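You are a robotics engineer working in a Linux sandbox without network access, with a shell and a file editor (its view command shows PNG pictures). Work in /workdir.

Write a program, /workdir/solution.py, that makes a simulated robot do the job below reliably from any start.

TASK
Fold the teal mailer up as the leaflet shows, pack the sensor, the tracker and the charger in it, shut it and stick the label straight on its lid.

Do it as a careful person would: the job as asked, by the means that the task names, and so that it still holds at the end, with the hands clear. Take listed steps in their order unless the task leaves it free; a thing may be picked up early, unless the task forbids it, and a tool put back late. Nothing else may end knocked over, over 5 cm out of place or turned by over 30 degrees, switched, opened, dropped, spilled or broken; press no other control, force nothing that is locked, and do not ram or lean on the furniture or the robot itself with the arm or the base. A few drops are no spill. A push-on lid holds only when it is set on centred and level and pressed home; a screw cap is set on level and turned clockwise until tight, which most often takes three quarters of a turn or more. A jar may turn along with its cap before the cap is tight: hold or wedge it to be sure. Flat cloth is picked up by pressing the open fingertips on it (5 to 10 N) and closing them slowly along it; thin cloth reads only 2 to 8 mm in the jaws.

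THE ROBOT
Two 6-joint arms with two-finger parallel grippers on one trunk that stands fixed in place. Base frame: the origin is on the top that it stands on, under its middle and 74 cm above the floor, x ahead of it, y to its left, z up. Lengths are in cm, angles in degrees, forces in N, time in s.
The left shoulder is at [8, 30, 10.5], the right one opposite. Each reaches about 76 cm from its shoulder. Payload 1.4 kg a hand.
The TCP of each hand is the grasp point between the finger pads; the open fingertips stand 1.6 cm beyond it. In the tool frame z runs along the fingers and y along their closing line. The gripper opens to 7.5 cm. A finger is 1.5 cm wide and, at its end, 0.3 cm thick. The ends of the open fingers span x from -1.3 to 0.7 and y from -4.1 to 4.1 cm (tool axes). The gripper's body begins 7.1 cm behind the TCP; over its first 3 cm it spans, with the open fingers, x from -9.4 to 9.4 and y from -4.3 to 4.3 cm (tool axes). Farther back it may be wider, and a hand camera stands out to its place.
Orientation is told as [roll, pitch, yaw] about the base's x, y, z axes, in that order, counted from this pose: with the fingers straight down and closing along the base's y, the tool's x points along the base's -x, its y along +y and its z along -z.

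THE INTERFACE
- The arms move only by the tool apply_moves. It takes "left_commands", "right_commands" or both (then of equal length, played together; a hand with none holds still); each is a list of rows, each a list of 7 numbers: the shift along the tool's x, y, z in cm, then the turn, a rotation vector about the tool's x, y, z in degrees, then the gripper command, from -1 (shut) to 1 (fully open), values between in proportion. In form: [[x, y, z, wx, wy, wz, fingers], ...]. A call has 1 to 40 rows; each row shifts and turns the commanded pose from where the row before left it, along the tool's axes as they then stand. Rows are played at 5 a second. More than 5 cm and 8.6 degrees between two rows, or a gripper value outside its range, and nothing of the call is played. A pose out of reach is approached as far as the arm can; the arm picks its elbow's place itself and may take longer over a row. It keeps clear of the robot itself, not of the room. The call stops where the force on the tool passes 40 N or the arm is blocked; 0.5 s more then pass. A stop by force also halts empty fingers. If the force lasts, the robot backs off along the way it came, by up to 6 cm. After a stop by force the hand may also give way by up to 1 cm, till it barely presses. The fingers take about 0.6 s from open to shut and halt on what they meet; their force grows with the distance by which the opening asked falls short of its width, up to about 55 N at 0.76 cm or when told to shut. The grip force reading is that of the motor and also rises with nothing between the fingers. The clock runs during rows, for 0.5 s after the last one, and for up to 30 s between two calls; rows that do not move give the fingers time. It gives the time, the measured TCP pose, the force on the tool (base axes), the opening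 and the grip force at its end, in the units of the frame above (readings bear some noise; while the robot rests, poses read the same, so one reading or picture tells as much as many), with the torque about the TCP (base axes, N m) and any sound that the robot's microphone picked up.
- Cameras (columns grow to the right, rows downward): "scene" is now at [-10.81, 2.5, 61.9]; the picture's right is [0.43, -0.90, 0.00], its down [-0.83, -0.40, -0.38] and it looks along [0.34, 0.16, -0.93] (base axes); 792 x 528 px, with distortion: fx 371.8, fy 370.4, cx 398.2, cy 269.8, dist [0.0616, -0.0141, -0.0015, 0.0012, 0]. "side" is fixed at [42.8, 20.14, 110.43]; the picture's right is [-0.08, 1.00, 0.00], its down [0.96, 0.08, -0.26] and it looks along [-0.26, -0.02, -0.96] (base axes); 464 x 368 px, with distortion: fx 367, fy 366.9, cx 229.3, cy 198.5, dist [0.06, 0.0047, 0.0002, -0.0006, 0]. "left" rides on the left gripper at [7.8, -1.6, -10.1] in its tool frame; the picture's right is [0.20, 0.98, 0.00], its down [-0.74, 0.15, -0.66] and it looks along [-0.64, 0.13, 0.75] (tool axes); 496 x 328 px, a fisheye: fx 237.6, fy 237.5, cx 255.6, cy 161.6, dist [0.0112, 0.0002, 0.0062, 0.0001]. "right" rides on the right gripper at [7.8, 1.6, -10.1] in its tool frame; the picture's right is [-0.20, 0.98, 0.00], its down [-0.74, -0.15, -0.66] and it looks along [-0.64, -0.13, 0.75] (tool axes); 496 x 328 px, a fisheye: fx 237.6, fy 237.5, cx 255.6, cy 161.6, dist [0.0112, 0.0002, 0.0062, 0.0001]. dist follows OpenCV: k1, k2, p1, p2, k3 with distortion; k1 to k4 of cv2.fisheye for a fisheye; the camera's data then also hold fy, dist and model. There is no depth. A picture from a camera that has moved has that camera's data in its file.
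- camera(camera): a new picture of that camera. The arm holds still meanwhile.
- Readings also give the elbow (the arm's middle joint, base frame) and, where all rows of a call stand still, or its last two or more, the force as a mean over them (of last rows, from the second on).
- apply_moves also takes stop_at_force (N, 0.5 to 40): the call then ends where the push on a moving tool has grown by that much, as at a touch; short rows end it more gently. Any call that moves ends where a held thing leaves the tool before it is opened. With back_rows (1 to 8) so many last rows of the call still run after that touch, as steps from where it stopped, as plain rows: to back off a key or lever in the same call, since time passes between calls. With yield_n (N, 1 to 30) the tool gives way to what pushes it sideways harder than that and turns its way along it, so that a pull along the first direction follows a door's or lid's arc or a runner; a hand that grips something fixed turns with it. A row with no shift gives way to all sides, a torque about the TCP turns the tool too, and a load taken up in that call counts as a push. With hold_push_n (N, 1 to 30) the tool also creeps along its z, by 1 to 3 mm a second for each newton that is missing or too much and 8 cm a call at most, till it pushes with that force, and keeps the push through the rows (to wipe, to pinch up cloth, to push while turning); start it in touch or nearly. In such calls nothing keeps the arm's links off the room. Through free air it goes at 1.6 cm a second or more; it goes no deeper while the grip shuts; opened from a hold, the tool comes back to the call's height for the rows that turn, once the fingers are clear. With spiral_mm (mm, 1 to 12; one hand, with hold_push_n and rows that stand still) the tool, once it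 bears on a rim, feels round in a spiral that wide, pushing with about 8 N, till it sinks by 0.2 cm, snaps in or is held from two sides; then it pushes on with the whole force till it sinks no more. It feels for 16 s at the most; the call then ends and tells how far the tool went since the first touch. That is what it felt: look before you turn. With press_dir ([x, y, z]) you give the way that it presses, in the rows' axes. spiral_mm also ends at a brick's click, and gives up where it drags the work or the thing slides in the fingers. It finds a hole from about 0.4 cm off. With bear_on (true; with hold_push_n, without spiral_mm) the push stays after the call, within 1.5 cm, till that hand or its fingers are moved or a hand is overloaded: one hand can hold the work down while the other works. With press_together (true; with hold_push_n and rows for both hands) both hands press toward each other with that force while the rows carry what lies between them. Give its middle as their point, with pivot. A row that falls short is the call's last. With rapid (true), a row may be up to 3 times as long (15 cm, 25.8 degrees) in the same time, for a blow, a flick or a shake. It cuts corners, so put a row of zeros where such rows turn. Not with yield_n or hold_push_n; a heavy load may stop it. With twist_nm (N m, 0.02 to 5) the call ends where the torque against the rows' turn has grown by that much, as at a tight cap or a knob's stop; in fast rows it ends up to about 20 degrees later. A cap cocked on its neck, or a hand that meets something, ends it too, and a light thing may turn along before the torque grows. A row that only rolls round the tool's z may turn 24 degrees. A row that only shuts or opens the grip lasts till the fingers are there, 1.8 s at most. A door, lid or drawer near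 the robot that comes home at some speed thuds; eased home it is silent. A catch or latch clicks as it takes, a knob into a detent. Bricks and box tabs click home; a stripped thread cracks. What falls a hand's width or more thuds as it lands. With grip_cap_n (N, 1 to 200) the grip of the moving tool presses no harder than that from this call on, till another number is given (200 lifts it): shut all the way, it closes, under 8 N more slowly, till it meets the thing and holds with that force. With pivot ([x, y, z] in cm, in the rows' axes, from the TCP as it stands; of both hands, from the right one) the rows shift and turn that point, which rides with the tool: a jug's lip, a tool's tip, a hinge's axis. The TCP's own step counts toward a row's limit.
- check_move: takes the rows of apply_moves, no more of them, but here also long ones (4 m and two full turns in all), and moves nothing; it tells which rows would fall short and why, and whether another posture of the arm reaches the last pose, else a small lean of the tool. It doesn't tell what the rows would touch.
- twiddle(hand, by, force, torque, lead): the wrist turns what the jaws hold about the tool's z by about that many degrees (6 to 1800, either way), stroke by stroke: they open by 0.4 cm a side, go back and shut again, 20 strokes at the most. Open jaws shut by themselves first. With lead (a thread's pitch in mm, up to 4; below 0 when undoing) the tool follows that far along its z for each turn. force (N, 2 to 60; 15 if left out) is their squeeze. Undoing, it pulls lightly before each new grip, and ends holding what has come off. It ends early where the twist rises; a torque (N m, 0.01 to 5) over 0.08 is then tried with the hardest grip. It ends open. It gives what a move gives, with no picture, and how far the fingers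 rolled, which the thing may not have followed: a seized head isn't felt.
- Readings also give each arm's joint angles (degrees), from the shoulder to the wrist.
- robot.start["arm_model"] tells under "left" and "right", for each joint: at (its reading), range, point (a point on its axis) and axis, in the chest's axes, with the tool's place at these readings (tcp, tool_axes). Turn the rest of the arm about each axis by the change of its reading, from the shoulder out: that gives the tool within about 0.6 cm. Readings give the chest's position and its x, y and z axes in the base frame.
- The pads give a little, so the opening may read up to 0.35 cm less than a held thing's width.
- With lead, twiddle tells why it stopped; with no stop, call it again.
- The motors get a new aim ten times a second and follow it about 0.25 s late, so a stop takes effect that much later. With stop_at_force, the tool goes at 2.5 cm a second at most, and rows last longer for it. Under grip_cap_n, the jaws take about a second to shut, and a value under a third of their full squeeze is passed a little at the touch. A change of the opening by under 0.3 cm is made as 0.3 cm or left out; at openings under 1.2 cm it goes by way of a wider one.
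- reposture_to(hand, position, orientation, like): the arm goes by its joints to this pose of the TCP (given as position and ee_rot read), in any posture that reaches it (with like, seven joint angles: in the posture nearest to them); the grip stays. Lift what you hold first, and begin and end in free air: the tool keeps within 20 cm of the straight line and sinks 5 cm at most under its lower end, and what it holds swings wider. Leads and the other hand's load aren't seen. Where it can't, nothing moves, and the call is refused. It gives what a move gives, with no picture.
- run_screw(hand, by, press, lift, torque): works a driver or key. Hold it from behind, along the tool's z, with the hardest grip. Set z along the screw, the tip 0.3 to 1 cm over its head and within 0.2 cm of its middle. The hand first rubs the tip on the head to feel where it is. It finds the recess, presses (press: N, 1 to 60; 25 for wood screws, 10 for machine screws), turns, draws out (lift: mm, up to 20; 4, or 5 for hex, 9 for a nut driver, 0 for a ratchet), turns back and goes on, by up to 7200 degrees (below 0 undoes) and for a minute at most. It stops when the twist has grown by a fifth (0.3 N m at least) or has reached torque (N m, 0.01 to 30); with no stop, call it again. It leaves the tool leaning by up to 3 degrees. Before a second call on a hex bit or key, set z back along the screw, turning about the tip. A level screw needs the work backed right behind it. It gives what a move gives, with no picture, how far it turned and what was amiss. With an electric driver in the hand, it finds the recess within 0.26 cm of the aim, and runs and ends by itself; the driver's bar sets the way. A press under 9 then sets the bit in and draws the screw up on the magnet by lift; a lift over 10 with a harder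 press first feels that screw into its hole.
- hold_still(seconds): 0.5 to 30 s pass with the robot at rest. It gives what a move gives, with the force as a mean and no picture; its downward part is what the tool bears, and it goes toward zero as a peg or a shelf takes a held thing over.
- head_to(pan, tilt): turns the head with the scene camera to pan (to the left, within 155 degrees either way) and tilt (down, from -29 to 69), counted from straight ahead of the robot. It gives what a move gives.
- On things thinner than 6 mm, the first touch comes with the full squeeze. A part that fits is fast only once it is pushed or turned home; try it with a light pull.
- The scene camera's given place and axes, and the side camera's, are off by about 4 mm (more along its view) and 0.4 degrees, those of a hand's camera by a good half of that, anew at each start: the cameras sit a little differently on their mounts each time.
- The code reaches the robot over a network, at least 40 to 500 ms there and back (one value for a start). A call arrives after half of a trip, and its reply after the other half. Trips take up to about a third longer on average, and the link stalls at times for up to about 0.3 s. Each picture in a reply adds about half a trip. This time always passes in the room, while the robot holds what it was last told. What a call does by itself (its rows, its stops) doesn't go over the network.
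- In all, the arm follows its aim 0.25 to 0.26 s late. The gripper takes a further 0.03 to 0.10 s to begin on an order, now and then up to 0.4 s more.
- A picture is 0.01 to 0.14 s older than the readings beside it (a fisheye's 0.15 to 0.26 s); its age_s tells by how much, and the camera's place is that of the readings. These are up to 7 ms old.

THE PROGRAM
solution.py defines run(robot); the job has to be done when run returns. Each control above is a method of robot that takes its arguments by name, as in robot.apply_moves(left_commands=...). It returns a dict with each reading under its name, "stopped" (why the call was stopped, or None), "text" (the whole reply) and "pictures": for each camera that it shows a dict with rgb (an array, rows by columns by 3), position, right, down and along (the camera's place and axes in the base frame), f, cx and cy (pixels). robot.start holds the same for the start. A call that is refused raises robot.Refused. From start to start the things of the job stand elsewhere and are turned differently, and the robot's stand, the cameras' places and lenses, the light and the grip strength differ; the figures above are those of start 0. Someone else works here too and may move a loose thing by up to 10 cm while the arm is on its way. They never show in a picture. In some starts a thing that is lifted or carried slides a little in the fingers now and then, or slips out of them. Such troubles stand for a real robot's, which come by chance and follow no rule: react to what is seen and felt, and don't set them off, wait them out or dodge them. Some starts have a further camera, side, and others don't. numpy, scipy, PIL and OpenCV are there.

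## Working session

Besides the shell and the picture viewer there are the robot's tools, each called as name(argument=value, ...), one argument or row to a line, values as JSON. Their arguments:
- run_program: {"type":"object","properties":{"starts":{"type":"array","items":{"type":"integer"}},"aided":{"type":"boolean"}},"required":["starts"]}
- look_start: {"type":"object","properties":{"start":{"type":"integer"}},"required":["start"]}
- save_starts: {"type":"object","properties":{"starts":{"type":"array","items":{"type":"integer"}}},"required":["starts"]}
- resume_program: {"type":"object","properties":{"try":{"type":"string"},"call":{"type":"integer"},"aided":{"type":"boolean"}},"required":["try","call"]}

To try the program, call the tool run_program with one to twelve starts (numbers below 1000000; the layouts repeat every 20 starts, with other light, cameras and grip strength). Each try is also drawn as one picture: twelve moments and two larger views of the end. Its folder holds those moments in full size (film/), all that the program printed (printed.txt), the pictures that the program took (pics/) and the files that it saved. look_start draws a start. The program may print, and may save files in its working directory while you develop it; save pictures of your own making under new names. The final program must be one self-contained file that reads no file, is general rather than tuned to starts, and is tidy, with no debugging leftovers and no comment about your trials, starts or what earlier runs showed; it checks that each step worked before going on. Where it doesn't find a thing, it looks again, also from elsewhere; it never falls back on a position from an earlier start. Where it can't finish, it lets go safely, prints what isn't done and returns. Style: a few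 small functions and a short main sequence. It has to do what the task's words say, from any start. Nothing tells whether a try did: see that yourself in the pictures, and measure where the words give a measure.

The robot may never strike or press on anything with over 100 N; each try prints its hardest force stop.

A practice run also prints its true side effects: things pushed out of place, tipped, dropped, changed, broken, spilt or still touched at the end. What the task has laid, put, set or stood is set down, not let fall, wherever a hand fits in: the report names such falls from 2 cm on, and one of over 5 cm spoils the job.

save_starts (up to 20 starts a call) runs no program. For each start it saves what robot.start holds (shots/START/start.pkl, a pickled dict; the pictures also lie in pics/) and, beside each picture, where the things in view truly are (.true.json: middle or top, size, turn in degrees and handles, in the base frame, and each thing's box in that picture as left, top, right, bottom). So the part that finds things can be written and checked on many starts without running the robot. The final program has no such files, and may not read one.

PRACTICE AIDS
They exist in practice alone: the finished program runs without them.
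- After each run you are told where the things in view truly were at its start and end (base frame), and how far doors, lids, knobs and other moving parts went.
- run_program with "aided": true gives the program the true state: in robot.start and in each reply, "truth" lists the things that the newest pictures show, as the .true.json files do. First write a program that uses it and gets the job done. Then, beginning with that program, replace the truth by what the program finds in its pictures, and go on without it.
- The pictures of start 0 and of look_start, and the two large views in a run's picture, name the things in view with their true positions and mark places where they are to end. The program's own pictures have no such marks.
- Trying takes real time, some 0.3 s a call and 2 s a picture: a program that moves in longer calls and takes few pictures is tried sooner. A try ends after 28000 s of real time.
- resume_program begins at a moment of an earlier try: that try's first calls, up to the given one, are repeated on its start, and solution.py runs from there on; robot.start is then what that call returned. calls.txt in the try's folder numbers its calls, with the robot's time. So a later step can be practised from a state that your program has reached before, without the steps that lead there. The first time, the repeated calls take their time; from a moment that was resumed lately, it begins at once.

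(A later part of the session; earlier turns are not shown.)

```bash
cd /workdir/dev; cat core.py fold.py
```

```text
import re

import cv2
import numpy as np
from scipy.ndimage import map_coordinates
from scipy.optimize import least_squares
from scipy.spatial.transform import Rotation

X, Y, Z = np.eye(3)
DOWN = np.diag([-1.0, 1.0, -1.0])
TIP = np.array([-0.15, 0.0, 1.6])
JOINTS = [0, 1, 3, 4, 5, 6]
STIFFNESS = np.array([80.0, 80.0, 80.0, 10.0, 10.0, 10.0])
FRICTION = np.radians([0.45, 0.85, 0.95, 0.8, 0.85, 0.8])
SAG = np.radians([0, 0.003, 0.008, 0.04, 0.075, 0.02])
OPEN = 7.5
HULL = np.array([(x, y * s, z) for s in (-1, 1) for x, y, z in
                 [(9.4, 2.9, -11.3), (9.4, 2.9, -14.1), (6.5, 2.9, -11.3), (-9.4, 4.3, -7.2), (0.8, 4.3, -7.2),
                  (-9.4, 4.3, -9.2), (-7.7, 3.3, -19.0), (-1.1, 3.3, -19.0)]])


class Stuck(Exception):
    """A step could not be done."""


def unit(v):
    v = np.asarray(v, float)
    return v / np.linalg.norm(v)


def spin(w):
    return cv2.Rodrigues(np.asarray(w, float))[0]


def turn(axis, degrees):
    return spin(unit(axis) * np.radians(degrees))


def turn_of(R):
    return cv2.Rodrigues(R)[0].ravel()


def hand(yaw, tilt=0.0, roll=0.0):
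    """Tool axes: heading, fingers tilted toward the heading, then leaned to its left."""
    return turn(Z, yaw) @ turn(X, roll) @ turn(Y, -tilt) @ DOWN


def pointing(along, camera):
    """Tool axes with the fingers along one direction and the camera's side toward another."""
    z = unit(along)
    y = unit(np.cross(z, camera))
    return np.c_[np.cross(y, z), y, z]


class Aim:
    """Where the fingertips should be, with the opening and the force they should exert."""

    def __init__(self, p, R, gap=0.0, force=(0, 0, 0)):
        self.p, self.R, self.gap, self.force = np.asarray(p, float), R, gap, np.asarray(force, float)

    def but(self, by=(0, 0, 0), **changes):
        fields = {"p": self.p + by, "R": self.R, "gap": self.gap, "force": self.force}
        return Aim(**{**fields, **changes})

    def toward(self, other, t):
        R = spin(turn_of(other.R @ self.R.T) * t) @ self.R
        return Aim(self.p + (other.p - self.p) * t, R, self.gap + (other.gap - self.gap) * t,
                   self.force + (other.force - self.force) * t)


class Arm:
    """Kinematics of one arm, with the joint zero errors and the friction of its soft joints."""

    def __init__(self, start, name):
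        model, chest = start["arm_model"][name], np.array([0.0, 0.0, 10.5])
        self.name = name
        self.home = np.radians(model["at"])[JOINTS]
        self.limits = np.radians(model["range"])[JOINTS]
        self.points = np.array(model["point"])[JOINTS] + chest
        self.axes = np.array([unit(model["axis"][j]) for j in JOINTS])
        self.tool = Rotation.from_matrix(np.array(model["tool_axes"]).T).as_matrix()
        self.tip = np.array(model["tcp"]) + chest + self.tool @ TIP
        self.zero, self.mount, self.base = np.zeros(6), np.zeros(6), np.zeros(3)
        self.trim = np.zeros(6)
        self.way = np.zeros(6)
        self.read(start)
        self.resync()

    def forward(self, q):
        R, t, points, axes = np.eye(3), np.zeros(3), [], []
        for point, axis, angle in zip(self.points, self.axes, q - self.home):
            points.append(R @ point + t)
            axes.append(R @ axis)
            step = spin(axis * angle)
            t, R = t + R @ (point - step @ point), R @ step
        p, axes = R @ self.tip + t, np.array(axes)
        return p, R @ self.tool, np.vstack([np.cross(axes, p - np.array(points)).T, 15 * axes.T])

    def inverse(self, p, R, q, margin=0.0):
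        low, high = (self.limits + self.zero[:, None] + np.radians([margin, -margin])).T
        for _ in range(60):
            at, axes, jacobian = self.forward(q)
            error = np.r_[p - at, 15 * turn_of(R @ axes.T)]
            if np.linalg.norm(error) < 0.005:
                break
            weight = np.array([1, 1, 1, 0.3, 0.3, 0.3])
            free = np.ones(6)
            for _ in range(2):
                J = jacobian * weight[:, None] * free
                step = J.T @ np.linalg.solve(J @ J.T + 0.05 * np.eye(6), error * weight)
                free = free * ~(((q <= low) & (step < 0)) | ((q >= high) & (step > 0)))
            if np.abs(step).max() < 1e-4:
                break
            q = np.clip(q + step * min(1, 0.3 / np.abs(step).max()), low, high)
        return q, np.linalg.norm(error)

    def read(self, reply):
        self.q = np.radians(reply[self.name + "_joint angles"])[JOINTS]
        R = Rotation.from_euler("xyz", reply[self.name + "_ee_rot"], degrees=True).as_matrix() @ DOWN
        self.told = (np.array(reply[self.name + "_position"]) + R @ TIP, R)
        self.gap = reply[self.name + "_gripper_width"]
        self.force = np.array(reply[self.name + "_ft_force"])

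    def sag(self, q):
        """How far the weight of the hand bends each joint beyond what its motor reads."""
        _, R, jacobian = self.forward(q)
        return -SAG * (jacobian[2] + np.cross(-11 * R[:, 2], Z) @ jacobian[3:] / 15)

    def bent(self):
        return self.q + self.zero + self.sag(self.q)

    def pose(self):
        p, R, _ = self.forward(self.bent())
        return p + self.base, R

    def solve(self, aim, margin=1.5):
        return self.inverse(aim.p - self.base, aim.R, self.goal, margin)

    def posture(self, aim, margin=3.0):
        """Joint angles for an aim, wherever the arm is now, and by how much they miss it."""
        seed = self.home.copy()
        seed[0] = self.axes[0, 2] * np.arctan2(*(aim.p - 12 * aim.R[:, 2] - self.points[0])[1::-1])
        seed[5] -= self.axes[5] @ self.tool[:, 2] * turn_of(aim.R.T @ self.forward(seed)[1])[2]
        return self.inverse(aim.p - self.base, aim.R, seed, margin)

    def reaches(self, aims):
        """Whether the hand gets to each aim, clear of the table, the mast and its own shoulder."""
        for aim in aims:
            hull = aim.p + HULL @ aim.R.T
            mast, shoulder = (np.linalg.norm((hull - post)[:, :2], axis=1).min() for post in (0, self.points[0]))
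            if hull[:, 2].min() < 0.7 or mast < 6 or shoulder < 9 or self.posture(aim)[1] > 0.1:
                return False
        return True

    def resync(self):
        self.sent, self.goal = self.told, self.bent()
        self.aim = Aim(*self.pose(), gap=self.aim.gap if hasattr(self, "aim") else OPEN)

    def command(self, aim):
        """The pose to send so that the hand comes to lie at the aim and exerts its force."""
        goal, self.miss = self.solve(aim)
        self.worst = max(getattr(self, 'worst', 0), self.miss)
        self.way = np.clip(self.way + (goal - self.goal) / np.radians(0.15), -1, 1)
        self.goal, self.aim = goal, aim
        load = self.forward(goal)[2][:3].T @ aim.force / 100 / STIFFNESS
        q = goal - self.zero - self.sag(goal) + self.way * FRICTION + self.trim + load
        return self.forward(np.clip(q, *(self.limits + np.radians([0.3, -0.3])).T))[:2]

    def rows(self, pose, count):
        (p0, R0), (p1, R1) = self.sent, pose
        shift, w = (p1 - R1 @ TIP - p0 + R0 @ TIP) / count, turn_of(R0.T @ R1) / count
        self.sent = pose
        grip = float(np.clip(2 * self.aim.gap / OPEN - 1, -1, 1))
        return [[*map(float, (R0 @ spin(w * k)).T @ shift), *map(float, np.degrees(w)), grip] for k in range(count)]


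def steps(a, b, stride, swing):
    return int(np.ceil(max(1e-6, np.linalg.norm(a[0] - b[0]) / stride, np.degrees(np.linalg.norm(turn_of(a[1].T @ b[1]))) / swing)))


class Rig:
    """Both arms and the cameras."""

    def __init__(self, robot):
        self.robot = robot
        self.left, self.right = Arm(robot.start, "left"), Arm(robot.start, "right")
        self.reply = robot.start

    def take(self, reply):
        """Note a reply's readings, and tell why the call was cut short, if it was."""
        self.reply = reply
        cut = reply["stopped"] or next((f"{name}: {reply[name]}" for name in reply if "out of reach" in name), None)
        for arm in (self.left, self.right):
            arm.read(reply)
            if cut:
                arm.resync()
        return cut

    def play(self, ticks, **options):
        """Send the arms through these aims, a row or more for each; tells how many were begun, and what cut it."""
        rows, begun = {arm: [] for arm in ticks[0]}, []
        for count, tick in enumerate(ticks, 1):
            poses = {arm: arm.command(aim) for arm, aim in tick.items()}
            split = max(steps(arm.sent, pose, 4.6, 8.5) for arm, pose in poses.items())
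            begun += [count] * split
            for arm, pose in poses.items():
                rows[arm] += arm.rows(pose, split)
        for arm in rows:  # DEV
            if arm.worst > 0.3: print('     ? IK', arm.name, round(arm.worst, 1), np.degrees(arm.goal).round())  # DEV
            arm.worst = 0  # DEV
        for first in range(0, len(begun), 40):
            chunk = {arm.name + "_commands": part[first:first + 40] for arm, part in rows.items()}
            cut = self.take(self.robot.apply_moves(**chunk, **options))
            if cut:
                row = re.search(r"row (\d+)", cut)
                return begun[min(first + (int(row[1]) - 1 if row else 0), len(begun) - 1)], cut
        return len(ticks), None

    def move(self, paths, speed=15.0, rest=0, **options):
        """Lead each arm through its list of aims, in step with the other, at speed cm/s."""
        paths = {arm: [arm.aim] + (path if isinstance(path, list) else [path]) for arm, path in paths.items()}
        pressing = {arm: arm.aim for arm in (self.left, self.right) if arm.aim.force.any()}
        ticks = []
        for k in range(1, max(map(len, paths.values()))):
            legs = {arm: (path[min(k - 1, len(path) - 1)], path[min(k, len(path) - 1)]) for arm, path in paths.items()}
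            count = max(steps((a.p, a.R), (b.p, b.R), speed / 5, 7.0) for a, b in legs.values())
            ticks += [{arm: a.toward(b, i / count) for arm, (a, b) in legs.items()} for i in range(1, count + 1)]
        ticks += ticks[-1:] * rest
        for _ in range(8):
            begun, cut = self.play(ticks, **options)
            if cut and "left the tool" not in cut and "out of reach" not in cut:
                break
            if not cut or ("out of reach" in cut and begun == len(ticks) and not pressing):
                return
            ticks = [{**pressing, **tick} for tick in ticks[min(begun, len(ticks) - 1):]]
        raise Stuck(f"the arm was held up ({cut})")

    def travel(self, aims, then=None, **options):
        """Swing the arms by their joints to these aims, and go on through the lists in then."""
        ends = {arm: arm.posture(aim)[0] for arm, aim in aims.items()}
        count = int(max(np.degrees(np.abs(q - arm.goal)).max() for arm, q in ends.items()) / 7) + 1
        paths = {}
        for arm, q in ends.items():
            poses = [arm.forward(between) for between in np.linspace(arm.goal, q, count + 1)[1:]]
            paths[arm] = [Aim(p + arm.base, R, aims[arm].gap) for p, R, _ in poses] + (then or {}).get(arm, [])
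        self.move(paths, **{"speed": 20, **options})

    def guide(self, arm, aims, speed=8.0, drift=(0, 0, 0)):
        """Go through the aims one by one, making up for the lag, but not where the hand presses hard."""
        for aim in aims:
            self.move({arm: aim.but(by=drift)}, speed)
            lag = aim.p - arm.pose()[0]
            if np.linalg.norm(aim.force) > 7:
                lag -= unit(aim.force) * (unit(aim.force) @ lag)
            drift = np.clip(drift + 0.7 * lag, -2.5, 2.5)
        return drift

    def settle(self, arms, tolerance=0.2, tries=3):
        """In free air, trim the commands until the joints stand at their goals."""
        for _ in range(tries):
            off = [arm for arm in arms if np.linalg.norm(arm.forward(arm.bent())[0] - arm.forward(arm.goal)[0]) > tolerance]
            if not off:
                return
            for arm in off:
                error = arm.goal - arm.bent()
                short = (error * arm.way > 0) | (np.abs(error) < np.radians(0.15))
                arm.trim = np.clip(arm.trim + np.where(short, error, 0.5 * error), -0.02, 0.02)
                arm.way = np.where(short, arm.way, np.sign(error))
            self.move({arm: arm.aim for arm in off}, rest=1)

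    def picture(self, name):
        self.shot = self.robot.camera(camera=name)
        return self.shot["pictures"][name]
from core import *


class Frame:
    """The mailer's floor: u to its front, v to the side that is worked on (the left if side is 1), z up."""

    def __init__(self, x, y, yaw, side=1):
        self.x, self.y, self.yaw, self.side = x, y, yaw, side
        self.axes = turn(Z, yaw) * [1, side, 1]

    def on(self, side):
        return Frame(self.x, self.y, self.yaw, side)

    def at(self, p):
        return self.axes @ p + [self.x, self.y, 0]

    def aim(self, p, R, gap=0.0, force=(0, 0, 0), finger=None):
        """An aim told in this frame; with finger, p is the tip of the finger that lies that way."""
        if finger is not None:
            p = p - np.sign(R[:, 1] @ finger) * R[:, 1] * gap / 2
        return Aim(self.at(p), self.axes @ R * [1, self.side, 1], gap, self.axes @ force)


def way(heading, dip):
    """A direction by its heading and its angle below the level."""
    heading, dip = np.radians([heading, dip])
    return np.array([np.cos(heading) * np.cos(dip), np.sin(heading) * np.cos(dip), -np.sin(dip)])
```

```bash
cd /workdir/dev; cat steps.py exp.py harness.py build.sh pr.sh
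```

```text
from see import *
from fold import *

SURVEY = [(((25, 19, 11), (-85, 25, 0)), ((25, 2, 11), (90, 25, 0))),
          (((35, 17, 7), (-100, 30, -10)), ((34, 0, 8), (105, 35, 20))),
          (((36, 14, 10), (-120, 20, 15)), ((37, -2, 12), (125, 25, 0))),
          (((22, 22, 10), (-75, 5, 0)), ((15, 3, 12), (90, 20, -10)))]
PLOUGH = [(-28, 6, -1.5, 33, 20), (-27, 6, 0, 32, 20), (-25.5, 5.5, 4, 20, 25), (-23, 5, 9, 10, 30), (-21, 5, 11, 8, 30),
          (-18, 4, 12.5, 8, 30), (-16, 4, 12, 8, 30), (-14.5, 4, 9.5, 8, 30), (-12.5, 4, 5.5, 12, 25), (-10.5, 3, 3, 18, 20)]
ROLL = [(4.3, 20.5, 1, 38), (3.5, 19, 4.5, 42), (2, 16.5, 7.5, 52), (1, 13, 9.3, 65), (-0.3, 10, 9.3, 80), (-0.7, 7.5, 8.5, 90, 2),
        (-0.7, 5.8, 7.8, 90, 5), (-0.7, 5, 6.5, 90, 7.5), (-0.7, 5, 4.8, 90, 7.5), (-0.7, 6, 3.8, 90, 5.5), (-0.7, 7.7, 3.8, 90, 3)]


class Base(Rig):
    def aside(self, *arms):
        self.travel({arm: Aim((33, 34 * np.sign(arm.points[0, 1]), 13), hand(0, 10), arm.aim.gap) for arm in arms})

    def lift(self, *arms, by=8.0, gap=None):
        """Take the force off and go straight up."""
        loose = {arm: arm.aim.but(force=(0, 0, 0), gap=arm.aim.gap if gap is None else gap) for arm in arms}
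        self.move({arm: [aim, aim, aim.but(by=by * Z)] for arm, aim in loose.items()})


def first_reached(arm, choices):
    for path in choices:
        if arm.reaches(path):
            return path
    raise Stuck(f"the {arm.name} hand cannot reach its place")


def survey(job):
    job.robot.head_to(pan=0, tilt=69)
    scene, arms, shots = View(job.picture("scene")), (job.left, job.right), []
    for pair in SURVEY:
        job.move({arm: Aim(p, hand(*angles), OPEN) for arm, (p, angles) in zip(arms, pair)}, rest=2)
        shots += [(arm, View(job.picture(arm.name)), arm.q) for arm in arms]
    fit, _ = calibrate(arms, scene, shots, find_flat(scene))
    job.scene_error = fit[3:9]
    print(fit[:9], fit[9:15], fit[24:30])
    for arm in arms:
        arm.resync()
    job.aside(*arms)


def grasps(name, x, y, yaw, tilts=(15, 5, 25, -5, -15, -25, 35, -35)):
    yaw += 0 if name == "sensor" else 90
    return [Aim((x, y, 0.45), hand(yaw + flip, tilt), OPEN) for tilt in tilts for flip in (0, 180)]


def pick(job, arm, grasp):
    job.travel({arm: grasp.but(by=9 * Z)}, then={arm: [grasp.but(by=3 * Z)]})
    job.move({arm: [grasp, grasp, grasp.but(gap=0)]}, speed=8, rest=3)
    return 3.3 < arm.gap


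def clear_table(job):
    arm, spots = job.right, [(29, -35), (22, -37), (5, -14)]
    for name, (x, y, yaw) in sorted(job.find_items().items(), key=lambda item: -item[1][0]):
        if x > 9 or y > -10:
            grasp, = first_reached(arm, ([aim] for aim in grasps(name, x, y, yaw)))
            spot = spots.pop(0)
            down, = first_reached(arm, ([Aim((*spot, 0.45), turn(Z, by) @ grasp.R)] for by in sorted(range(-180, 180, 15), key=lambda by: abs(by + yaw - 90))))
            print(name, pick(job, arm, grasp), arm.gap)
            job.lift(arm, by=3)
            job.travel({arm: down.but(by=3 * Z)})
            job.move({arm: [down, down.but(force=-2 * Z)]}, speed=6)
            job.lift(arm, gap=OPEN)
    job.aside(arm)


def drag(job):
    arm = job.right
    for _ in range(3):
        box = job.look()
        shift = np.array([job.edge - 7 + 0.06 * abs(box.yaw) - box.x, 14 + 0.15 * max(box.yaw, 0) - box.y, 0])
        if abs(shift[0]) < 1 and abs(shift[1]) < 4:
            return
        shift *= min(1.65, 16 / np.linalg.norm(shift))
        press = Aim(box.at((0, 0, 0.3)) - 0.2 * shift, hand(70, 20), 3)
        job.travel({arm: press.but(by=6 * Z)}, then={arm: [press.but(by=1.5 * Z)]})
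        push = -5 * Z + 2.5 * unit(shift)
        job.move({arm: [press, press.but(force=-5 * Z), press.but(force=push), press.but(by=shift, force=push)]}, speed=6, rest=1)
        show(job, arm)
        job.lift(arm)
        job.aside(arm)


def raise_front(job):
    side = 1 if job.look().yaw > 1 else -1
    box, (pusher, holder) = job.box.on(side), (job.left, job.right)[::side]

    def arc(angle, radius, push=0, inward=0, R=hand(-90, 45, -25), off=0.55):
        out, up = way(0, -angle), way(0, -angle - 90)
        return box.aim((5.65, 3, 0.3) + radius * out - off * up, R, force=push * up - inward * out)

    hold, = first_reached(holder, ([box.aim((-6, -1, 0.3), hand(90 + by, 35), OPEN)] for by in (0, 15, 30)))
    job.travel({holder: hold.but(by=7 * Z), pusher: arc(0, 8.8, off=-7)}, then={holder: [hold.but(by=2 * Z)], pusher: [arc(0, 8.8, off=-2)]})
    job.move({holder: [hold, hold.but(force=-20 * Z)], pusher: arc(-10, 8.3)}, speed=8)
    firm = hand(-90, 32, -32)
    job.move({pusher: [arc(-12, 5.4), arc(0, 5.3, 1, 1), arc(15, 5.3, 3, 1), arc(30, 5.3, 3), arc(45, 5.3, 4)]
              + [arc(a, 5.2, 2 + a / 30) for a in (60, 75, 90, 105)] + [arc(120, 5.2, 6, off=0.4)]}, speed=7)
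    job.move({pusher: [arc(a, 5.3, f, -f / 6, firm, 0.3) for a, f in ((130, 8), (138, 13), (145, 16.5))]}, speed=4, rest=1)
    local(job, box, pusher); truth(job)
    job.take(job.robot.hold_still(seconds=job.hold))
    job.move({pusher: [arc(a, 5.3, f, R=firm) for a, f in ((135, 5), (120, 2), (105, 1), (90, 0), (70, 0))]}, speed=8)
    job.lift(pusher, holder)
    job.aside(pusher, holder)
    truth(job)


def shift_box(job, stations):
    """Carry the mailer by its front wall through these stations, with a new grip where one runs out."""
    def pinch(box, v, R, lift):
        return box.aim((5.65, v, 3.0 + lift), R)

    def progress(arm, v, R):
        aims = [pinch(box, v, R, 5)] + [pinch(station, v, R, lift) for station in stations]
        return next((k for k, aim in enumerate(aims) if not arm.reaches([aim])), len(aims)) - 1

    while stations:
        box, lift = job.look(), 3.0 if len(stations) > 3 else 1.0
        count, (arm, v, R) = max(((progress(*grip), grip) for grip in [
            (arm, v, hand(heading, tilt)) for v in (0, 3, -3) for tilt in (10, 0, 20, -10, -20, 30)
            for heading in (90, -90) for arm in (job.right, job.left)]), key=lambda choice: choice[0])
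        if count < 1:
            raise Stuck("no hand can carry the mailer on")
        print('grip', arm.name, v, R[:, 2], count, len(stations))
        grip = pinch(box, v, R, 0).but(gap=4)
        job.travel({arm: grip.but(by=6 * Z)})
        job.move({arm: [grip, grip.but(gap=0)]}, speed=10, rest=3)
        carried = [pinch(station, v, R, lift) for station in [box] + stations[:count]]
        job.move({arm: carried + [carried[-1].but(by=-lift * Z)]}, speed=10, rest=1)
        show(job, arm)
        job.lift(arm, by=6, gap=4)
        job.aside(arm)
        stations = stations[count:]


def place_box(job, setback, y, yaw):
    """Bring the mailer to this pose, its middle setback from the table's edge, swinging wide of the mast."""
    for _ in range(3):
        box, goal = job.look(), Frame(job.edge - setback, y, yaw)
        if abs(box.x - goal.x) < 1 and abs(box.y - y) < 3 and abs(box.yaw - yaw) < 5:
            return
        stations = []
        for t in np.linspace(0, 1, int(abs(box.yaw - yaw) / 18) + 2):
            x, y_now, yaw_now = (1 - t) * np.array([box.x, box.y, box.yaw]) + t * np.array([goal.x, y, yaw])
            stations.append(Frame(x + 4 * np.sin(np.pi * t) * (job.lid_flat), y_now, yaw_now))
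        shift_box(job, stations[1:])


def turn_round(job):
    job.lid_flat = True
    place_box(job, 4.5, -2, -100)


def raise_back(job):
    box, pusher, holder = job.look(), job.left, job.right

    def plough(u, v, z, dip, heading, force=(0, 0, 0)):
        return box.aim((u, v, z), pointing(way(heading, dip), -Y), force=force)

    def arc(angle, push, dip, off=0.5):
        out, up = way(180, -angle), way(180, -angle - 90)
        return plough(*((-5.65, 1, 0.15) + 4.8 * out - off * up), dip, 5, push * up)

    hold = box.aim((2.4, -1, 0.3), pointing(way(180, 79), -Y))
    job.travel({holder: hold.but(by=10 * Z), pusher: plough(-33, 6, 5, 33, 20)},
               then={holder: [hold.but(by=2 * Z)], pusher: [plough(-32, 6, -1, 33, 20)]})
    job.move({holder: [hold, hold.but(force=-22 * Z)]}, speed=8); show(job, pusher, holder)
    job.move({pusher: [plough(*knot) for knot in PLOUGH]}, speed=8); local(job, box, pusher); truth(job)
    drift = job.guide(pusher, [arc(*knot) for knot in [(35, 1, 20), (45, 2, 22), (60, 3, 25), (80, 4, 28), (100, 5, 31), (120, 6, 34), (135, 10, 35, 0.3), (146, 15, 35, 0.3)]])
    for push in (18, 20, 22, 23, 24, 24):
        drift = job.guide(pusher, [arc(155, push, 35, 0.3)], drift=drift); local(job, box, pusher); truth(job)
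        u, _, z = box.axes.T @ (pusher.pose()[0] - box.at((-5.65, 0, 0.6)))
        print('angle', np.degrees(np.arctan2(z, -u)))
        if np.degrees(np.arctan2(z, -u)) > 160:
            break
    job.take(job.robot.hold_still(seconds=job.hold)); local(job, box, pusher, holder); truth(job)
    job.move({pusher: [arc(130, 4, 35), arc(105, 1, 35), arc(85, 0, 35), plough(-16, 3, 5, 35, 5), plough(-26, 3, 5, 35, 15)]}, speed=8)
    job.lift(holder)
    job.aside(pusher, holder)
    job.lid_flat = False
    truth(job)


def floor_hold(box):
    return box.aim((-0.5, -4.5, 0.3), pointing(way(90, 68), -Y), 4)


def fold_ear(job, end, side):
    """Swing the ear at the front (end 1) or the back (end -1) well past square."""
    box, (pusher, holder) = job.look().on(side), (job.left, job.right)[::side]

    def sweep(angle, push=0.0, radius=4.0, off=0.6, z=1.8):
        if end > 0:
            R = hand(-90, 48, np.interp(angle, [15, 160], [-28, 20]))
        else:
            R = pointing(way(np.interp(angle, [-20, 130], [-45, -92]), np.interp(angle, [40, 130], [31, 40])),
                         -X - np.interp(angle, [60, 150], [0, 0.8]) * Z)
        out, face = way(90 + end * angle, 0), way(90 + end * (angle - 90), 0)
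        return box.aim((end * 5.65, 9.48, z) + radius * out + off * face, R, force=-push * face)

    hold = floor_hold(box)
    near = sweep(-35, radius=8, off=2.5, z=3)
    job.travel({holder: hold.but(by=10 * Z), pusher: near.but(by=box.axes @ (0, 4, 3))},
               then={holder: [hold.but(by=2 * Z)], pusher: [near]})
    job.move({holder: [hold, hold.but(force=-15 * Z)], pusher: sweep(-40, off=2.5)}, speed=8); local(job, box, pusher, holder); truth(job)
    job.move({pusher: [sweep(-20, 0.5), sweep(15, 1), sweep(50, 1.5)]}, speed=8); local(job, box, pusher); truth(job)
    job.move({pusher: [sweep(80, 1.5), sweep(110, 2), sweep(135, 2), sweep(155 if end < 0 else 162, 2.5)]}, speed=7, rest=5); local(job, box, pusher); truth(job)
    job.move({pusher: [sweep(130), sweep(100, off=2), sweep(100, off=7, z=3)]}, speed=10)
    job.lift(holder)
    job.aside(pusher, holder)
    truth(job)


def ears(side):
    def step(job):
        place_box(job, 4, 0, -30 * side)
        fold_ear(job, -1, side)
        fold_ear(job, 1, -side)
    return step


def roll_side(job, side):
    """Lift a side flap from below, lay it over the ears and squeeze its tabs into the floor."""
    box, (worker, holder) = job.look().on(side), (job.left, job.right)[::side]

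    def at(u, v, z, dip, gap=0.0):
        return box.aim((u, v, z), pointing(way(-90, dip), -X), gap, finger=-Y)

    hold = floor_hold(box)
    def ear(angle, gap, above=0.0):
        tip = turn(Y, angle - 90)
        return box.aim((-5.65, 9.48, above) + tip @ (2.8, 0, 4.0), turn(Y, angle - 85) @ pointing(-Z, -X), gap)

    job.travel({holder: hold.but(by=10 * Z), worker: ear(78, 3.5, 8)}, then={holder: [hold.but(by=2 * Z)], worker: [ear(78, 3.5, 4)]})
    job.move({holder: [hold, hold.but(force=-24 * Z)]}, speed=8)
    drift = job.guide(worker, [ear(78, 3.5, 3.5), ear(78, 3.5)]); local(job, box, worker); truth(job)
    job.move({worker: ear(78, 0).but(by=drift)}, rest=3); local(job, box, worker); truth(job)
    job.move({worker: [ear(86, 0).but(by=drift), ear(93, 0).but(by=drift, force=box.axes @ (0, 0, -3))]}, speed=2, rest=15); local(job, box, worker); truth(job)
    job.move({worker: worker.aim.but(gap=3)}, rest=3); local(job, box, worker); truth(job)
    job.lift(worker, by=5); truth(job)
    job.move({worker: [at(2, 20, 10, 70), at(4.8, 27, 6, 50), at(4.8, 26, 1, 42)]})
    job.settle([worker])
    job.move({worker: [at(4.8, 25.5, -2.2, 38), at(4.8, 21, -2.2, 38)]}, speed=8); local(job, box, worker, holder); truth(job)
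    drift = job.guide(worker, [at(*knot) for knot in ROLL[:5]], 6); local(job, box, worker); truth(job)
    for knot in ROLL[5:9] + [(-1, 5.6, 3.3, 90, 6), (-1, 7, 2.2, 90, 3.6), (-1, 9.2, 2, 90, 0.5)]:
        drift = job.guide(worker, [at(*knot)], 6, drift); local(job, box, worker); truth(job)
    job.move({worker: worker.aim.but(force=-12 * Z)}, rest=3); local(job, box, worker); truth(job)
    job.move({worker: worker.aim.but(force=0 * Z)})
    job.move({worker: [at(-0.7, 8, 2, 90, 3), at(-0.7, 8, 2, 90, 3), at(-0.7, 8, 9, 90, 3)]})
    job.lift(holder)
    job.aside(worker, holder)
    truth(job, cameras=('side', 'scene'))


def to_edge(job):
    place_box(job, 2, 0, 0)


def side(side):
    return lambda job: roll_side(job, side)

class Job(Base):
    edge = 34.0
    hold = 4
    def look(s):
        truth(s, cameras=('side', 'scene')); t = TRUE['teal mailer']
        s.box = Frame(*t['centre'][:2], (t['yaw'] - 90 + 180) % 360 - 180)
        return s.box
    def find_items(s):
        s.picture('scene')
        return {n: (*TRUE[n]['centre'][:2], TRUE[n]['yaw']) for n in ('sensor', 'tracker', 'charger')}

STEPS = [survey, clear_table, drag, raise_front, turn_round, raise_back, ears(1), ears(-1), to_edge, side(1), side(-1)]; LAST = 10

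import os, pickle, time
np.set_printoptions(precision=2, suppress=True, linewidth=220)
TRUE = {}
import builtins
def print(*a, **k):
    with open('log.txt', 'a') as f: builtins.print(*a, **k, file=f)


class Counting:
    """Dev only: counts the calls, and keeps the truth and readings beside each picture."""
    def __init__(s, robot, n=0): s.robot, s.n, s.start, s.Refused, s.log, s.last = robot, n, robot.start, robot.Refused, [], robot.start
    def __getattr__(s, name):
        def call(**k):
            s.n += 1
            r = getattr(s.robot, name)(**k)
            if 'truth' in r: TRUE.update({t['name']: t for t in r['truth']})
            if name == 'camera':
                s.log.append((s.n, k['camera'], r.get('truth'), s.last.get('left_joint angles'), s.last.get('right_joint angles')))
            elif name != 'check_move':
                s.last = r
                odd = [f'{k[:26]}: {str(v)[:110]}' for k, v in r.items() if v and ('reach' in k or 'sound' in k or 'hear' in k or k == 'stopped')]
                if odd: print('     !', s.n, r['clock'], *odd)
            return r
        return call


def show(rig, *arms, tag=''):
    for a in arms:
        p, R = a.pose()
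        print(rig.robot.n, rig.reply['clock'], tag, a.name[0], 'aim', a.aim.p.round(1), 'err', (p - a.aim.p).round(1), np.degrees(turn_of(R @ a.aim.R.T)).round(), 'F', a.force.round(), 'w', a.gap)


def local(rig, box, *arms):
    for a in arms:
        at = lambda p: (box.axes.T @ (p - box.at((0, 0, 0)))).round(1)
        p, R = a.pose()
        print(rig.robot.n, rig.reply['clock'], a.name[0], 'aim', at(a.aim.p), 'is', at(p), 'rot', round(np.degrees(np.linalg.norm(turn_of(R @ a.aim.R.T)))), 'F', (box.axes.T @ a.force).round(), 'w', a.gap)


SHORT = {'right': '+', 'left': '-', 'wall top': 'top', 'wall': '', 'flap': '', 'front ear': 'fe', 'back ear': 'be', 'lid wing': 'wing', ' ': ''}
def truth(rig, tag='', cameras=('side',)):
    seen = {}
    if not getattr(rig, 'has_side', False): cameras = ('scene',)
    for c in cameras:
        if c != 'side' or getattr(rig, 'has_side', False):
            rig.picture(c); seen.update({t['name']: t for t in rig.shot.get('truth', [])})
    out = []
    for n, t in seen.items():
        if n == 'teal mailer': out.insert(0, f"box {t['centre']} {t['yaw'] - 90:.0f} tilt {t['tilt']}")
        elif n.startswith('teal') and abs(t.get('now', 0)) > 1.5:
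            n = n[12:]
            for a, b in SHORT.items(): n = n.replace(a, b)
            out.append(f"{n} {t['now']:.0f}")
    print('  T', rig.robot.n, tag, *sorted(out, key=lambda s: not s.startswith('box')), sep=' ')


def mark(start):
    return (start['clock'], tuple(start['left_joint angles']), tuple(start['right_joint angles']))


def run(robot):
    state = None
    if robot.start['clock'] > 0:
        import glob
        for path in sorted(glob.glob('/workdir/runs/*/ck_*.mark'), reverse=True):
            if open(path).read() == repr(mark(robot.start)):
                state = pickle.load(open(path[:-5] + '.pkl', 'rb')); print('resumed', path); break
    if state is None:
        robot = Counting(robot); job = Job(robot); done = 0
        job.has_side = 'side' in robot.start['pictures']
    else:
        done, n, fields, arms = state
        robot = Counting(robot, n); job = Job.__new__(Job); job.__dict__.update(thaw(fields, job)); job.robot = robot
    try:
        for k, step in list(enumerate(STEPS))[done:LAST]:
            t0 = time.process_time()
            step(job)
            job.take(robot.hold_still(seconds=0.5))
            pickle.dump((k + 1, robot.n, freeze({a: b for a, b in job.__dict__.items() if a not in ('robot', 'shot')}), None), open(f'ck_{k + 1}.pkl', 'wb'))
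            open(f'ck_{k + 1}.mark', 'w').write(repr(mark(job.reply)))
            print(f'== {k + 1} {getattr(step, "__name__", "")} call {robot.n} t {job.reply["clock"]} cpu {time.process_time() - t0:.0f}')
    except Stuck as why:
        print('STUCK', why)
    finally:
        pickle.dump(robot.log, open('log.pkl', 'wb'))


def freeze(x):
    if isinstance(x, dict): return {k: freeze(v) for k, v in x.items()}
    if isinstance(x, (list, tuple)): return type(x)(freeze(v) for v in x)
    if type(x).__name__ in globals() and hasattr(x, '__dict__'): return {'__class__': type(x).__name__, **freeze(x.__dict__)}
    return x


def thaw(x, job):
    if isinstance(x, dict):
        x = {k: thaw(v, job) for k, v in x.items()}
        if '__class__' in x:
            c = globals()[x.pop('__class__')]; o = c.__new__(c); o.__dict__.update(x); return o
        return x
    if isinstance(x, (list, tuple)): return type(x)(thaw(v, job) for v in x)
    return x
#!/bin/bash
cd /workdir/dev; cat core.py $(ls see.py 2>/dev/null) <(grep -v '^from core' fold.py) $(ls steps.py 2>/dev/null) harness.py exp.py | grep -v '^from core\|^from see\|^from fold' > ../solution.py; python3 -c "import sys; sys.path.insert(0,'..'); import solution"
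#!/bin/bash
for f in /workdir/runs/$1_start*/log.txt; do echo "## $f"; tail -n ${2:-60} $f | cut -c1-220; done
```

```bash
cd /workdir/dev; cat see.py; ./pr.sh 027 70; ls ../runs/027_start11 ../runs/027_start11/pics | head -80
```

```text
from core import *

HALF_OUTLINE = [(11.93, 0), (11.93, 9.48), (11.75, 9.6), (11.7, 12.2), (10.25, 14.6), (5.65, 14.6), (5.65, 16.12),
                (5.35, 16.3), (5.05, 23.0), (-5.05, 23.0), (-5.35, 16.3), (-5.65, 16.12), (-5.65, 14.6),
                (-10.25, 14.6), (-11.7, 12.2), (-11.75, 9.6), (-11.95, 8.9), (-12.3, 9.6), (-13.0, 11.0),
                (-14.6, 12.6), (-16.9, 14.1), (-20.4, 14.1), (-22.2, 8.8), (-23.0, 8.65), (-23.0, 8.3),
                (-26.6, 8.3), (-27.6, 8.0), (-28.35, 7.3), (-28.65, 6.3), (-28.65, 0)]


class View:
    """A picture with its lens and its place; axes holds right, down and along as columns."""

    def __init__(self, picture):
        self.rgb = picture["rgb"]
        self.place = np.array(picture["position"], float)
        self.axes = np.array([picture["right"], picture["down"], picture["along"]], float).T
        self.K = np.array([[picture["f"], 0, picture["cx"]], [0, picture["fy"], picture["cy"]], [0, 0, 1]])
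        self.dist, self.fisheye = np.array(picture["dist"], float), picture["model"] == "fisheye"

    def project(self, points):
        x, y, z = np.moveaxis((np.asarray(points, float) - self.place) @ self.axes, -1, 0)
        k = self.dist
        if self.fisheye:
            r = np.hypot(x, y) + 1e-9
            t = np.minimum(np.arctan2(r, z), 1.7)
            scale = t * (1 + k[0] * t ** 2 + k[1] * t ** 4 + k[2] * t ** 6 + k[3] * t ** 8) / r
            u, v = x * scale, y * scale
        else:
            x, y = x / np.maximum(z, 1e-3), y / np.maximum(z, 1e-3)
            r = np.minimum(x * x + y * y, 2.5)
            scale = 1 + k[0] * r + k[1] * r ** 2 + k[4] * r ** 3
            u = x * scale + 2 * k[2] * x * y + k[3] * (r + 2 * x * x)
            v = y * scale + k[2] * (r + 2 * y * y) + 2 * k[3] * x * y
        return np.stack([self.K[0, 0] * u + self.K[0, 2], self.K[1, 1] * v + self.K[1, 2]], -1)

    def rays(self, pixels):
        """Directions in the camera's own axes."""
        undo = cv2.fisheye.undistortPoints if self.fisheye else cv2.undistortPoints
        flat = undo(np.asarray(pixels, float).reshape(-1, 1, 2), self.K, self.dist).reshape(-1, 2)
        rays = np.c_[flat, np.ones(len(flat))]
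        return rays / np.linalg.norm(rays, axis=1, keepdims=True)

    def plan(self, xs, ys, z):
        """The picture as seen from above on the level z, with x down the rows."""
        grid = np.stack([*np.meshgrid(xs, ys, indexing="ij"), np.full((len(xs), len(ys)), z)], -1)
        at = self.project(grid).astype(np.float32)
        return cv2.remap(self.rgb, at[..., 0], at[..., 1], cv2.INTER_CUBIC)


def tealness(rgb):
    r, g, b = np.moveaxis(cv2.GaussianBlur(rgb.astype(np.float32), (0, 0), 0.7), -1, 0)
    return np.minimum(g, b + 0.15 * g) - r


def card_border(view):
    """Pixels where the teal card ends against something that is not the dark robot."""
    teal, level = tealness(view.rgb), view.rgb.max(2).astype(np.float32)
    sure = cv2.morphologyEx(((teal > 0.25 * level) & (teal > 14)).astype(np.uint8), cv2.MORPH_OPEN, np.ones((3, 3)))
    count, labels, stats, _ = cv2.connectedComponentsWithStats(sure)
    big = np.isin(labels, 1 + np.nonzero(stats[1:, 4] > 0.2 * stats[1:, 4].max(initial=1))[0]).astype(np.uint8)
    contours = cv2.findContours(big, cv2.RETR_EXTERNAL, cv2.CHAIN_APPROX_NONE)[0]
    pixels = np.vstack([np.zeros((0, 2))] + [c[::3, 0] for c in contours])
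    slope = np.gradient(cv2.GaussianBlur(big.astype(np.float32), (0, 0), 2))
    out = -np.stack([map_coordinates(s, pixels.T[::-1], order=1) for s in slope[::-1]], -1)
    out /= np.linalg.norm(out, axis=1, keepdims=True) + 1e-9
    offsets = np.arange(-4, 6.01, 0.5)
    line = (pixels[:, None] + offsets[:, None] * out[:, None]).T[::-1]
    profile, light = (map_coordinates(image, line, order=1, cval=np.nan).T for image in (teal, level))
    inner, outer = profile[:, :2].mean(1), profile[:, -3:].mean(1)
    share = np.clip((profile - outer[:, None]) / (inner - outer + 1e-9)[:, None], 0, 1)
    good = (outer < 0.3 * inner) & (light[:, -3:].mean(1) > 0.55 * light[:, :2].mean(1))
    return (pixels + out * (offsets[0] - 0.25 + 0.5 * share.sum(1))[:, None])[good]


def outline_field():
    """Signed distance to the flat blank's outline, 20 cells a centimetre, from u = -40 and v = 0."""
    inside = np.zeros((1300, 700), np.uint8)
    corners = (np.array(HALF_OUTLINE)[:, ::-1] + [0, 40]) * 20
    cv2.fillPoly(inside, [np.round(corners * 16).astype(np.int32)], 1, shift=4)
    out, within = (cv2.distanceTransform(mask, cv2.DIST_L2, 0) for mask in (1 - inside, inside))
    return cv2.GaussianBlur((out - within + inside - 0.5).astype(float) / 20, (0, 0), 1)


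OUTLINE = outline_field()


def off_outline(place, axes, rays, pose):
    """By what angle each ray misses the outline of the flat blank that lies at pose (x, y, yaw)."""
    rays = rays @ axes.T
    reach = (0.25 - place[2]) / np.minimum(rays[:, 2], -0.05)
    u, v, _ = ((place + rays * reach[:, None] - [pose[0], pose[1], 0]) @ turn(Z, pose[2])).T
    miss = map_coordinates(OUTLINE, [(u + 40) * 20, np.abs(v) * 20], order=1, mode="nearest")
    return miss / reach * np.sqrt(np.maximum(-rays[:, 2], 0.05))


def find_flat(view):
    """Pose of the flat blank by search over the table."""
    rays = view.rays(card_border(view))
    down = rays @ view.axes.T
    spots = view.place + down * (-view.place[2] / down[:, 2:])
    rays = rays[spots[:, 0] > -12]
    if len(rays) < 60:
        return None
    middle = np.median(spots[spots[:, 0] > -12], 0)
    fits = [least_squares(lambda pose: off_outline(view.place, view.axes, rays, pose) * 60,
                          [*(middle + turn(Z, yaw) @ [4, 0, 0])[:2], yaw], loss="cauchy", f_scale=0.7, x_scale=[1, 1, 3])
            for yaw in range(-75, 76, 15)]
    best = min(fits, key=lambda fit: fit.cost)
    return best.x if np.mean(np.abs(best.fun) < 0.5) > 0.5 else None


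def robust_fit(misses, first, spread, widths, trust=0.2):
    """Gauss-Newton steps that heed only misses of about each width, and keep near the first guess."""
    x = np.array(first, float)
    for width in widths:
        miss = misses(x)
        slopes = np.stack([(misses(x + step) - miss) * 500 for step in np.diag(spread) / 500], 1)
        weights = trust / min(width, 2 * widths[-1]) ** 2 / (1 + (miss / width) ** 2) ** 2
        normal = slopes.T @ (slopes * weights[:, None]) + np.eye(len(x))
        x -= spread * np.linalg.solve(normal, slopes.T @ (weights * miss) + (x - first) / spread)
    return x


def shifted(place, axes, error):
    return place + axes @ error[:3], axes @ spin(np.radians(error[3:]))


def adjust(arm, errors):
    """Take on an arm's errors: joint zeros, camera mount and what is left of its base's shift."""
    arm.zero, arm.mount = np.radians(errors[:6]), errors[6:12]
    (p0, R0, _), (p, R, _) = arm.forward(arm.home), arm.forward(arm.home + arm.zero)
    arm.base = errors[12:] + (p0 - R0 @ TIP) - (p - R @ TIP)


def hand_camera(arm, view, q):
    """Where a hand's camera truly was when the joints read q."""
    (p0, R0, _), (p, R, _) = arm.forward(q), arm.forward(q + arm.zero + arm.sag(q))
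    return shifted(p + arm.base + R @ R0.T @ (view.place - p0), R @ R0.T @ view.axes, arm.mount)


def calibrate(arms, scene, shots, pose):
    """Fit the errors of both arms and of the scene camera to pictures of the flat blank."""
    rays = [view.rays(card_border(view)) for view in [scene] + [view for _, view, _ in shots]]
    spread = np.r_[[9.0] * 3, [0.35] * 6, ([0.3] * 3 + [3.0] * 3 + [0.2] * 6 + [0.2] * 3) * 2]

    def misses(x):
        for arm, errors in zip(arms, x[9:].reshape(2, -1)):
            adjust(arm, errors)
        cameras = [shifted(scene.place, scene.axes, x[3:9])] + [hand_camera(*shot) for shot in shots]
        return np.concatenate([off_outline(*camera, r, x[:3]) for camera, r in zip(cameras, rays)])

    x = robust_fit(misses, np.r_[pose, np.zeros(36)], spread, np.geomspace(0.07, 0.003, 24))
    return x, misses(x)
## /workdir/runs/027_start11/log.txt
resumed /workdir/runs/024_start11/ck_9.mark
  T 186  box [31.9, -0.4, 0.2] -1 tilt 0 -fe 85 -be 93
190 300.9 l aim [-3.2  9.1  5. ] is [-4.2  9.8  4.3] rot 2 F [0. 0. 2.] w 3.49
  T 191  box [31.9, -0.4, 0.2] -1 tilt 0 +be 90 -be 93 -fe 85 +fe 81 back 76 front 92
192 302.5 l aim [-2.9  8.9  5.2] is [-3.8  9.4  4.4] rot 2 F [-6.  5. -1.] w 0.23
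  T 193  box [31.9, -0.4, 0.2] -1 tilt 0 +be 90 -be 93 -fe 85 +fe 81 back 77 front 92
194 307.1 l aim [-1.8  8.9  4.5] is [-2.1  9.4  3.8] rot 1 F [-8.  4.  0.] w 0.22
  T 195  box [32.3, -0.6, 0.2] -3 tilt 0 +be 88 -be 93 -fe 85 +fe 81 back 90 front 92
196 308.9 l aim [-1.8  8.9  4.5] is [-2.1  9.5  3.6] rot 1 F [-4.  2.  0.] w 3.02
  T 197  box [32.3, -0.6, 0.2] -3 tilt 0 +be 88 -be 93 -fe 85 +fe 81 back 88 front 92
     ? IK left 0.7 [33. 27. 76. 81. 86. 32.]
  T 199  box [32.3, -0.6, 0.2] -3 tilt 0 -be 93 -fe 85 +be 88 back 88 front 92 +fe 81
204 317.9 l aim [ 4.8 21.  -2.2] is [ 3.6 21.2 -2.9] rot 2 F [ 5.  3. -1.] w 0.0
204 317.9 r aim [-0.5 -4.5  0.3] is [-1.3 -5.8 -0.4] rot 3 F [ 0.  1. 27.] w 3.98
  T 205  box [32.3, -0.6, 0.2] -3 tilt 0 -be 93 -fe 85 back 88 front 92
210 324.7 l aim [ 0.2 10.1 10. ] is [-0.6  9.8  9.3] rot 2 F [-6.  4. -2.] w 0.0
  T 211  box [32.3, -0.6, 0.2] -3 tilt 0 +inner 4 -be 93 +top 5 -fe 85 back 88 +outer 87 +be 89 +fe 89
212 325.9 l aim [0.1 8.8 9.2] is [-0.9  9.4  8.9] rot 3 F [-4.  6.  0.] w 2.03
  T 213  box [32.3, -0.6, 0.2] -3 tilt 0 +inner 11 -be 93 +top 23 -fe 85 +be 91 +outer 90 back 88 +fe 90
214 327.2 l aim [0.2 7.9 8.2] is [-1.1  9.3  8. ] rot 4 F [-0.  4.  3.] w 5.0
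  T 215  box [32.3, -0.6, 0.2] -3 tilt 0 +top 56 -be 93 +inner 12 -fe 85 +be 91 +outer 90 back 88 +fe 90
216 328.4 l aim [0.4 7.7 6.7] is [-0.9  8.5  6.3] rot 4 F [1. 1. 4.] w 7.49
  T 217  box [32.3, -0.6, 0.2] -3 tilt 0 +top 87 +inner 9 -be 93 +be 91 +outer 90 -fe 85 +fe 90 back 88
218 329.5 l aim [0.5 7.8 5.2] is [-0.6  8.3  4.9] rot 3 F [ 1. -1.  6.] w 7.49
  T 219  box [32.3, -0.6, 0.2] -3 tilt 0 +top 98 +inner 14 +be 91 +outer 90 -be 93 -fe 85 +fe 90 back 88
220 330.7 l aim [0.2 8.  3.6] is [-0.6  7.9  3.5] rot 2 F [ 4. -3.  4.] w 5.98
  T 221  box [32.3, -0.6, 0.2] -3 tilt 0 +inner 30 +top 99 +be 91 +outer 90 -be 93 +fe 90 -fe 85 back 88 front 86
222 331.8 l aim [-0.1  8.6  2.4] is [-0.8  8.4  1.7] rot 1 F [ 5. -6.  3.] w 3.62
  T 223  box [32.3, -0.6, 0.2] -3 tilt 0 +be 91 +inner 55 +outer 90 +top 99 -be 93 +fe 90 -fe 85 back 88 front 86
     ! 224 332.9 stopped: stopped in row 1 (right hand): the force on the tool passed its limit at 40 N (the readings are from after the
STUCK the arm was held up (stopped in row 1 (right hand): the force on the tool passed its limit at 40 N (the readings are from after the stop); the commanded pose is now the measured one)
../runs/027_start11:
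calls.txt
film
film.png
log.pkl
log.txt
pics
printed.txt
solution.py

../runs/027_start11/pics:
221_side.json
221_side.png
222_scene.json
222_scene.png
227_side.json
227_side.png
229_side.json
229_side.png
231_side.json
231_side.png
234_side.json
234_side.png
236_side.json
236_side.png
242_side.json
242_side.png
248_side.json
248_side.png
251_side.json
251_side.png
253_side.json
253_side.png
255_side.json
255_side.png
257_side.json
257_side.png
259_side.json
259_side.png
261_side.json
261_side.png
```

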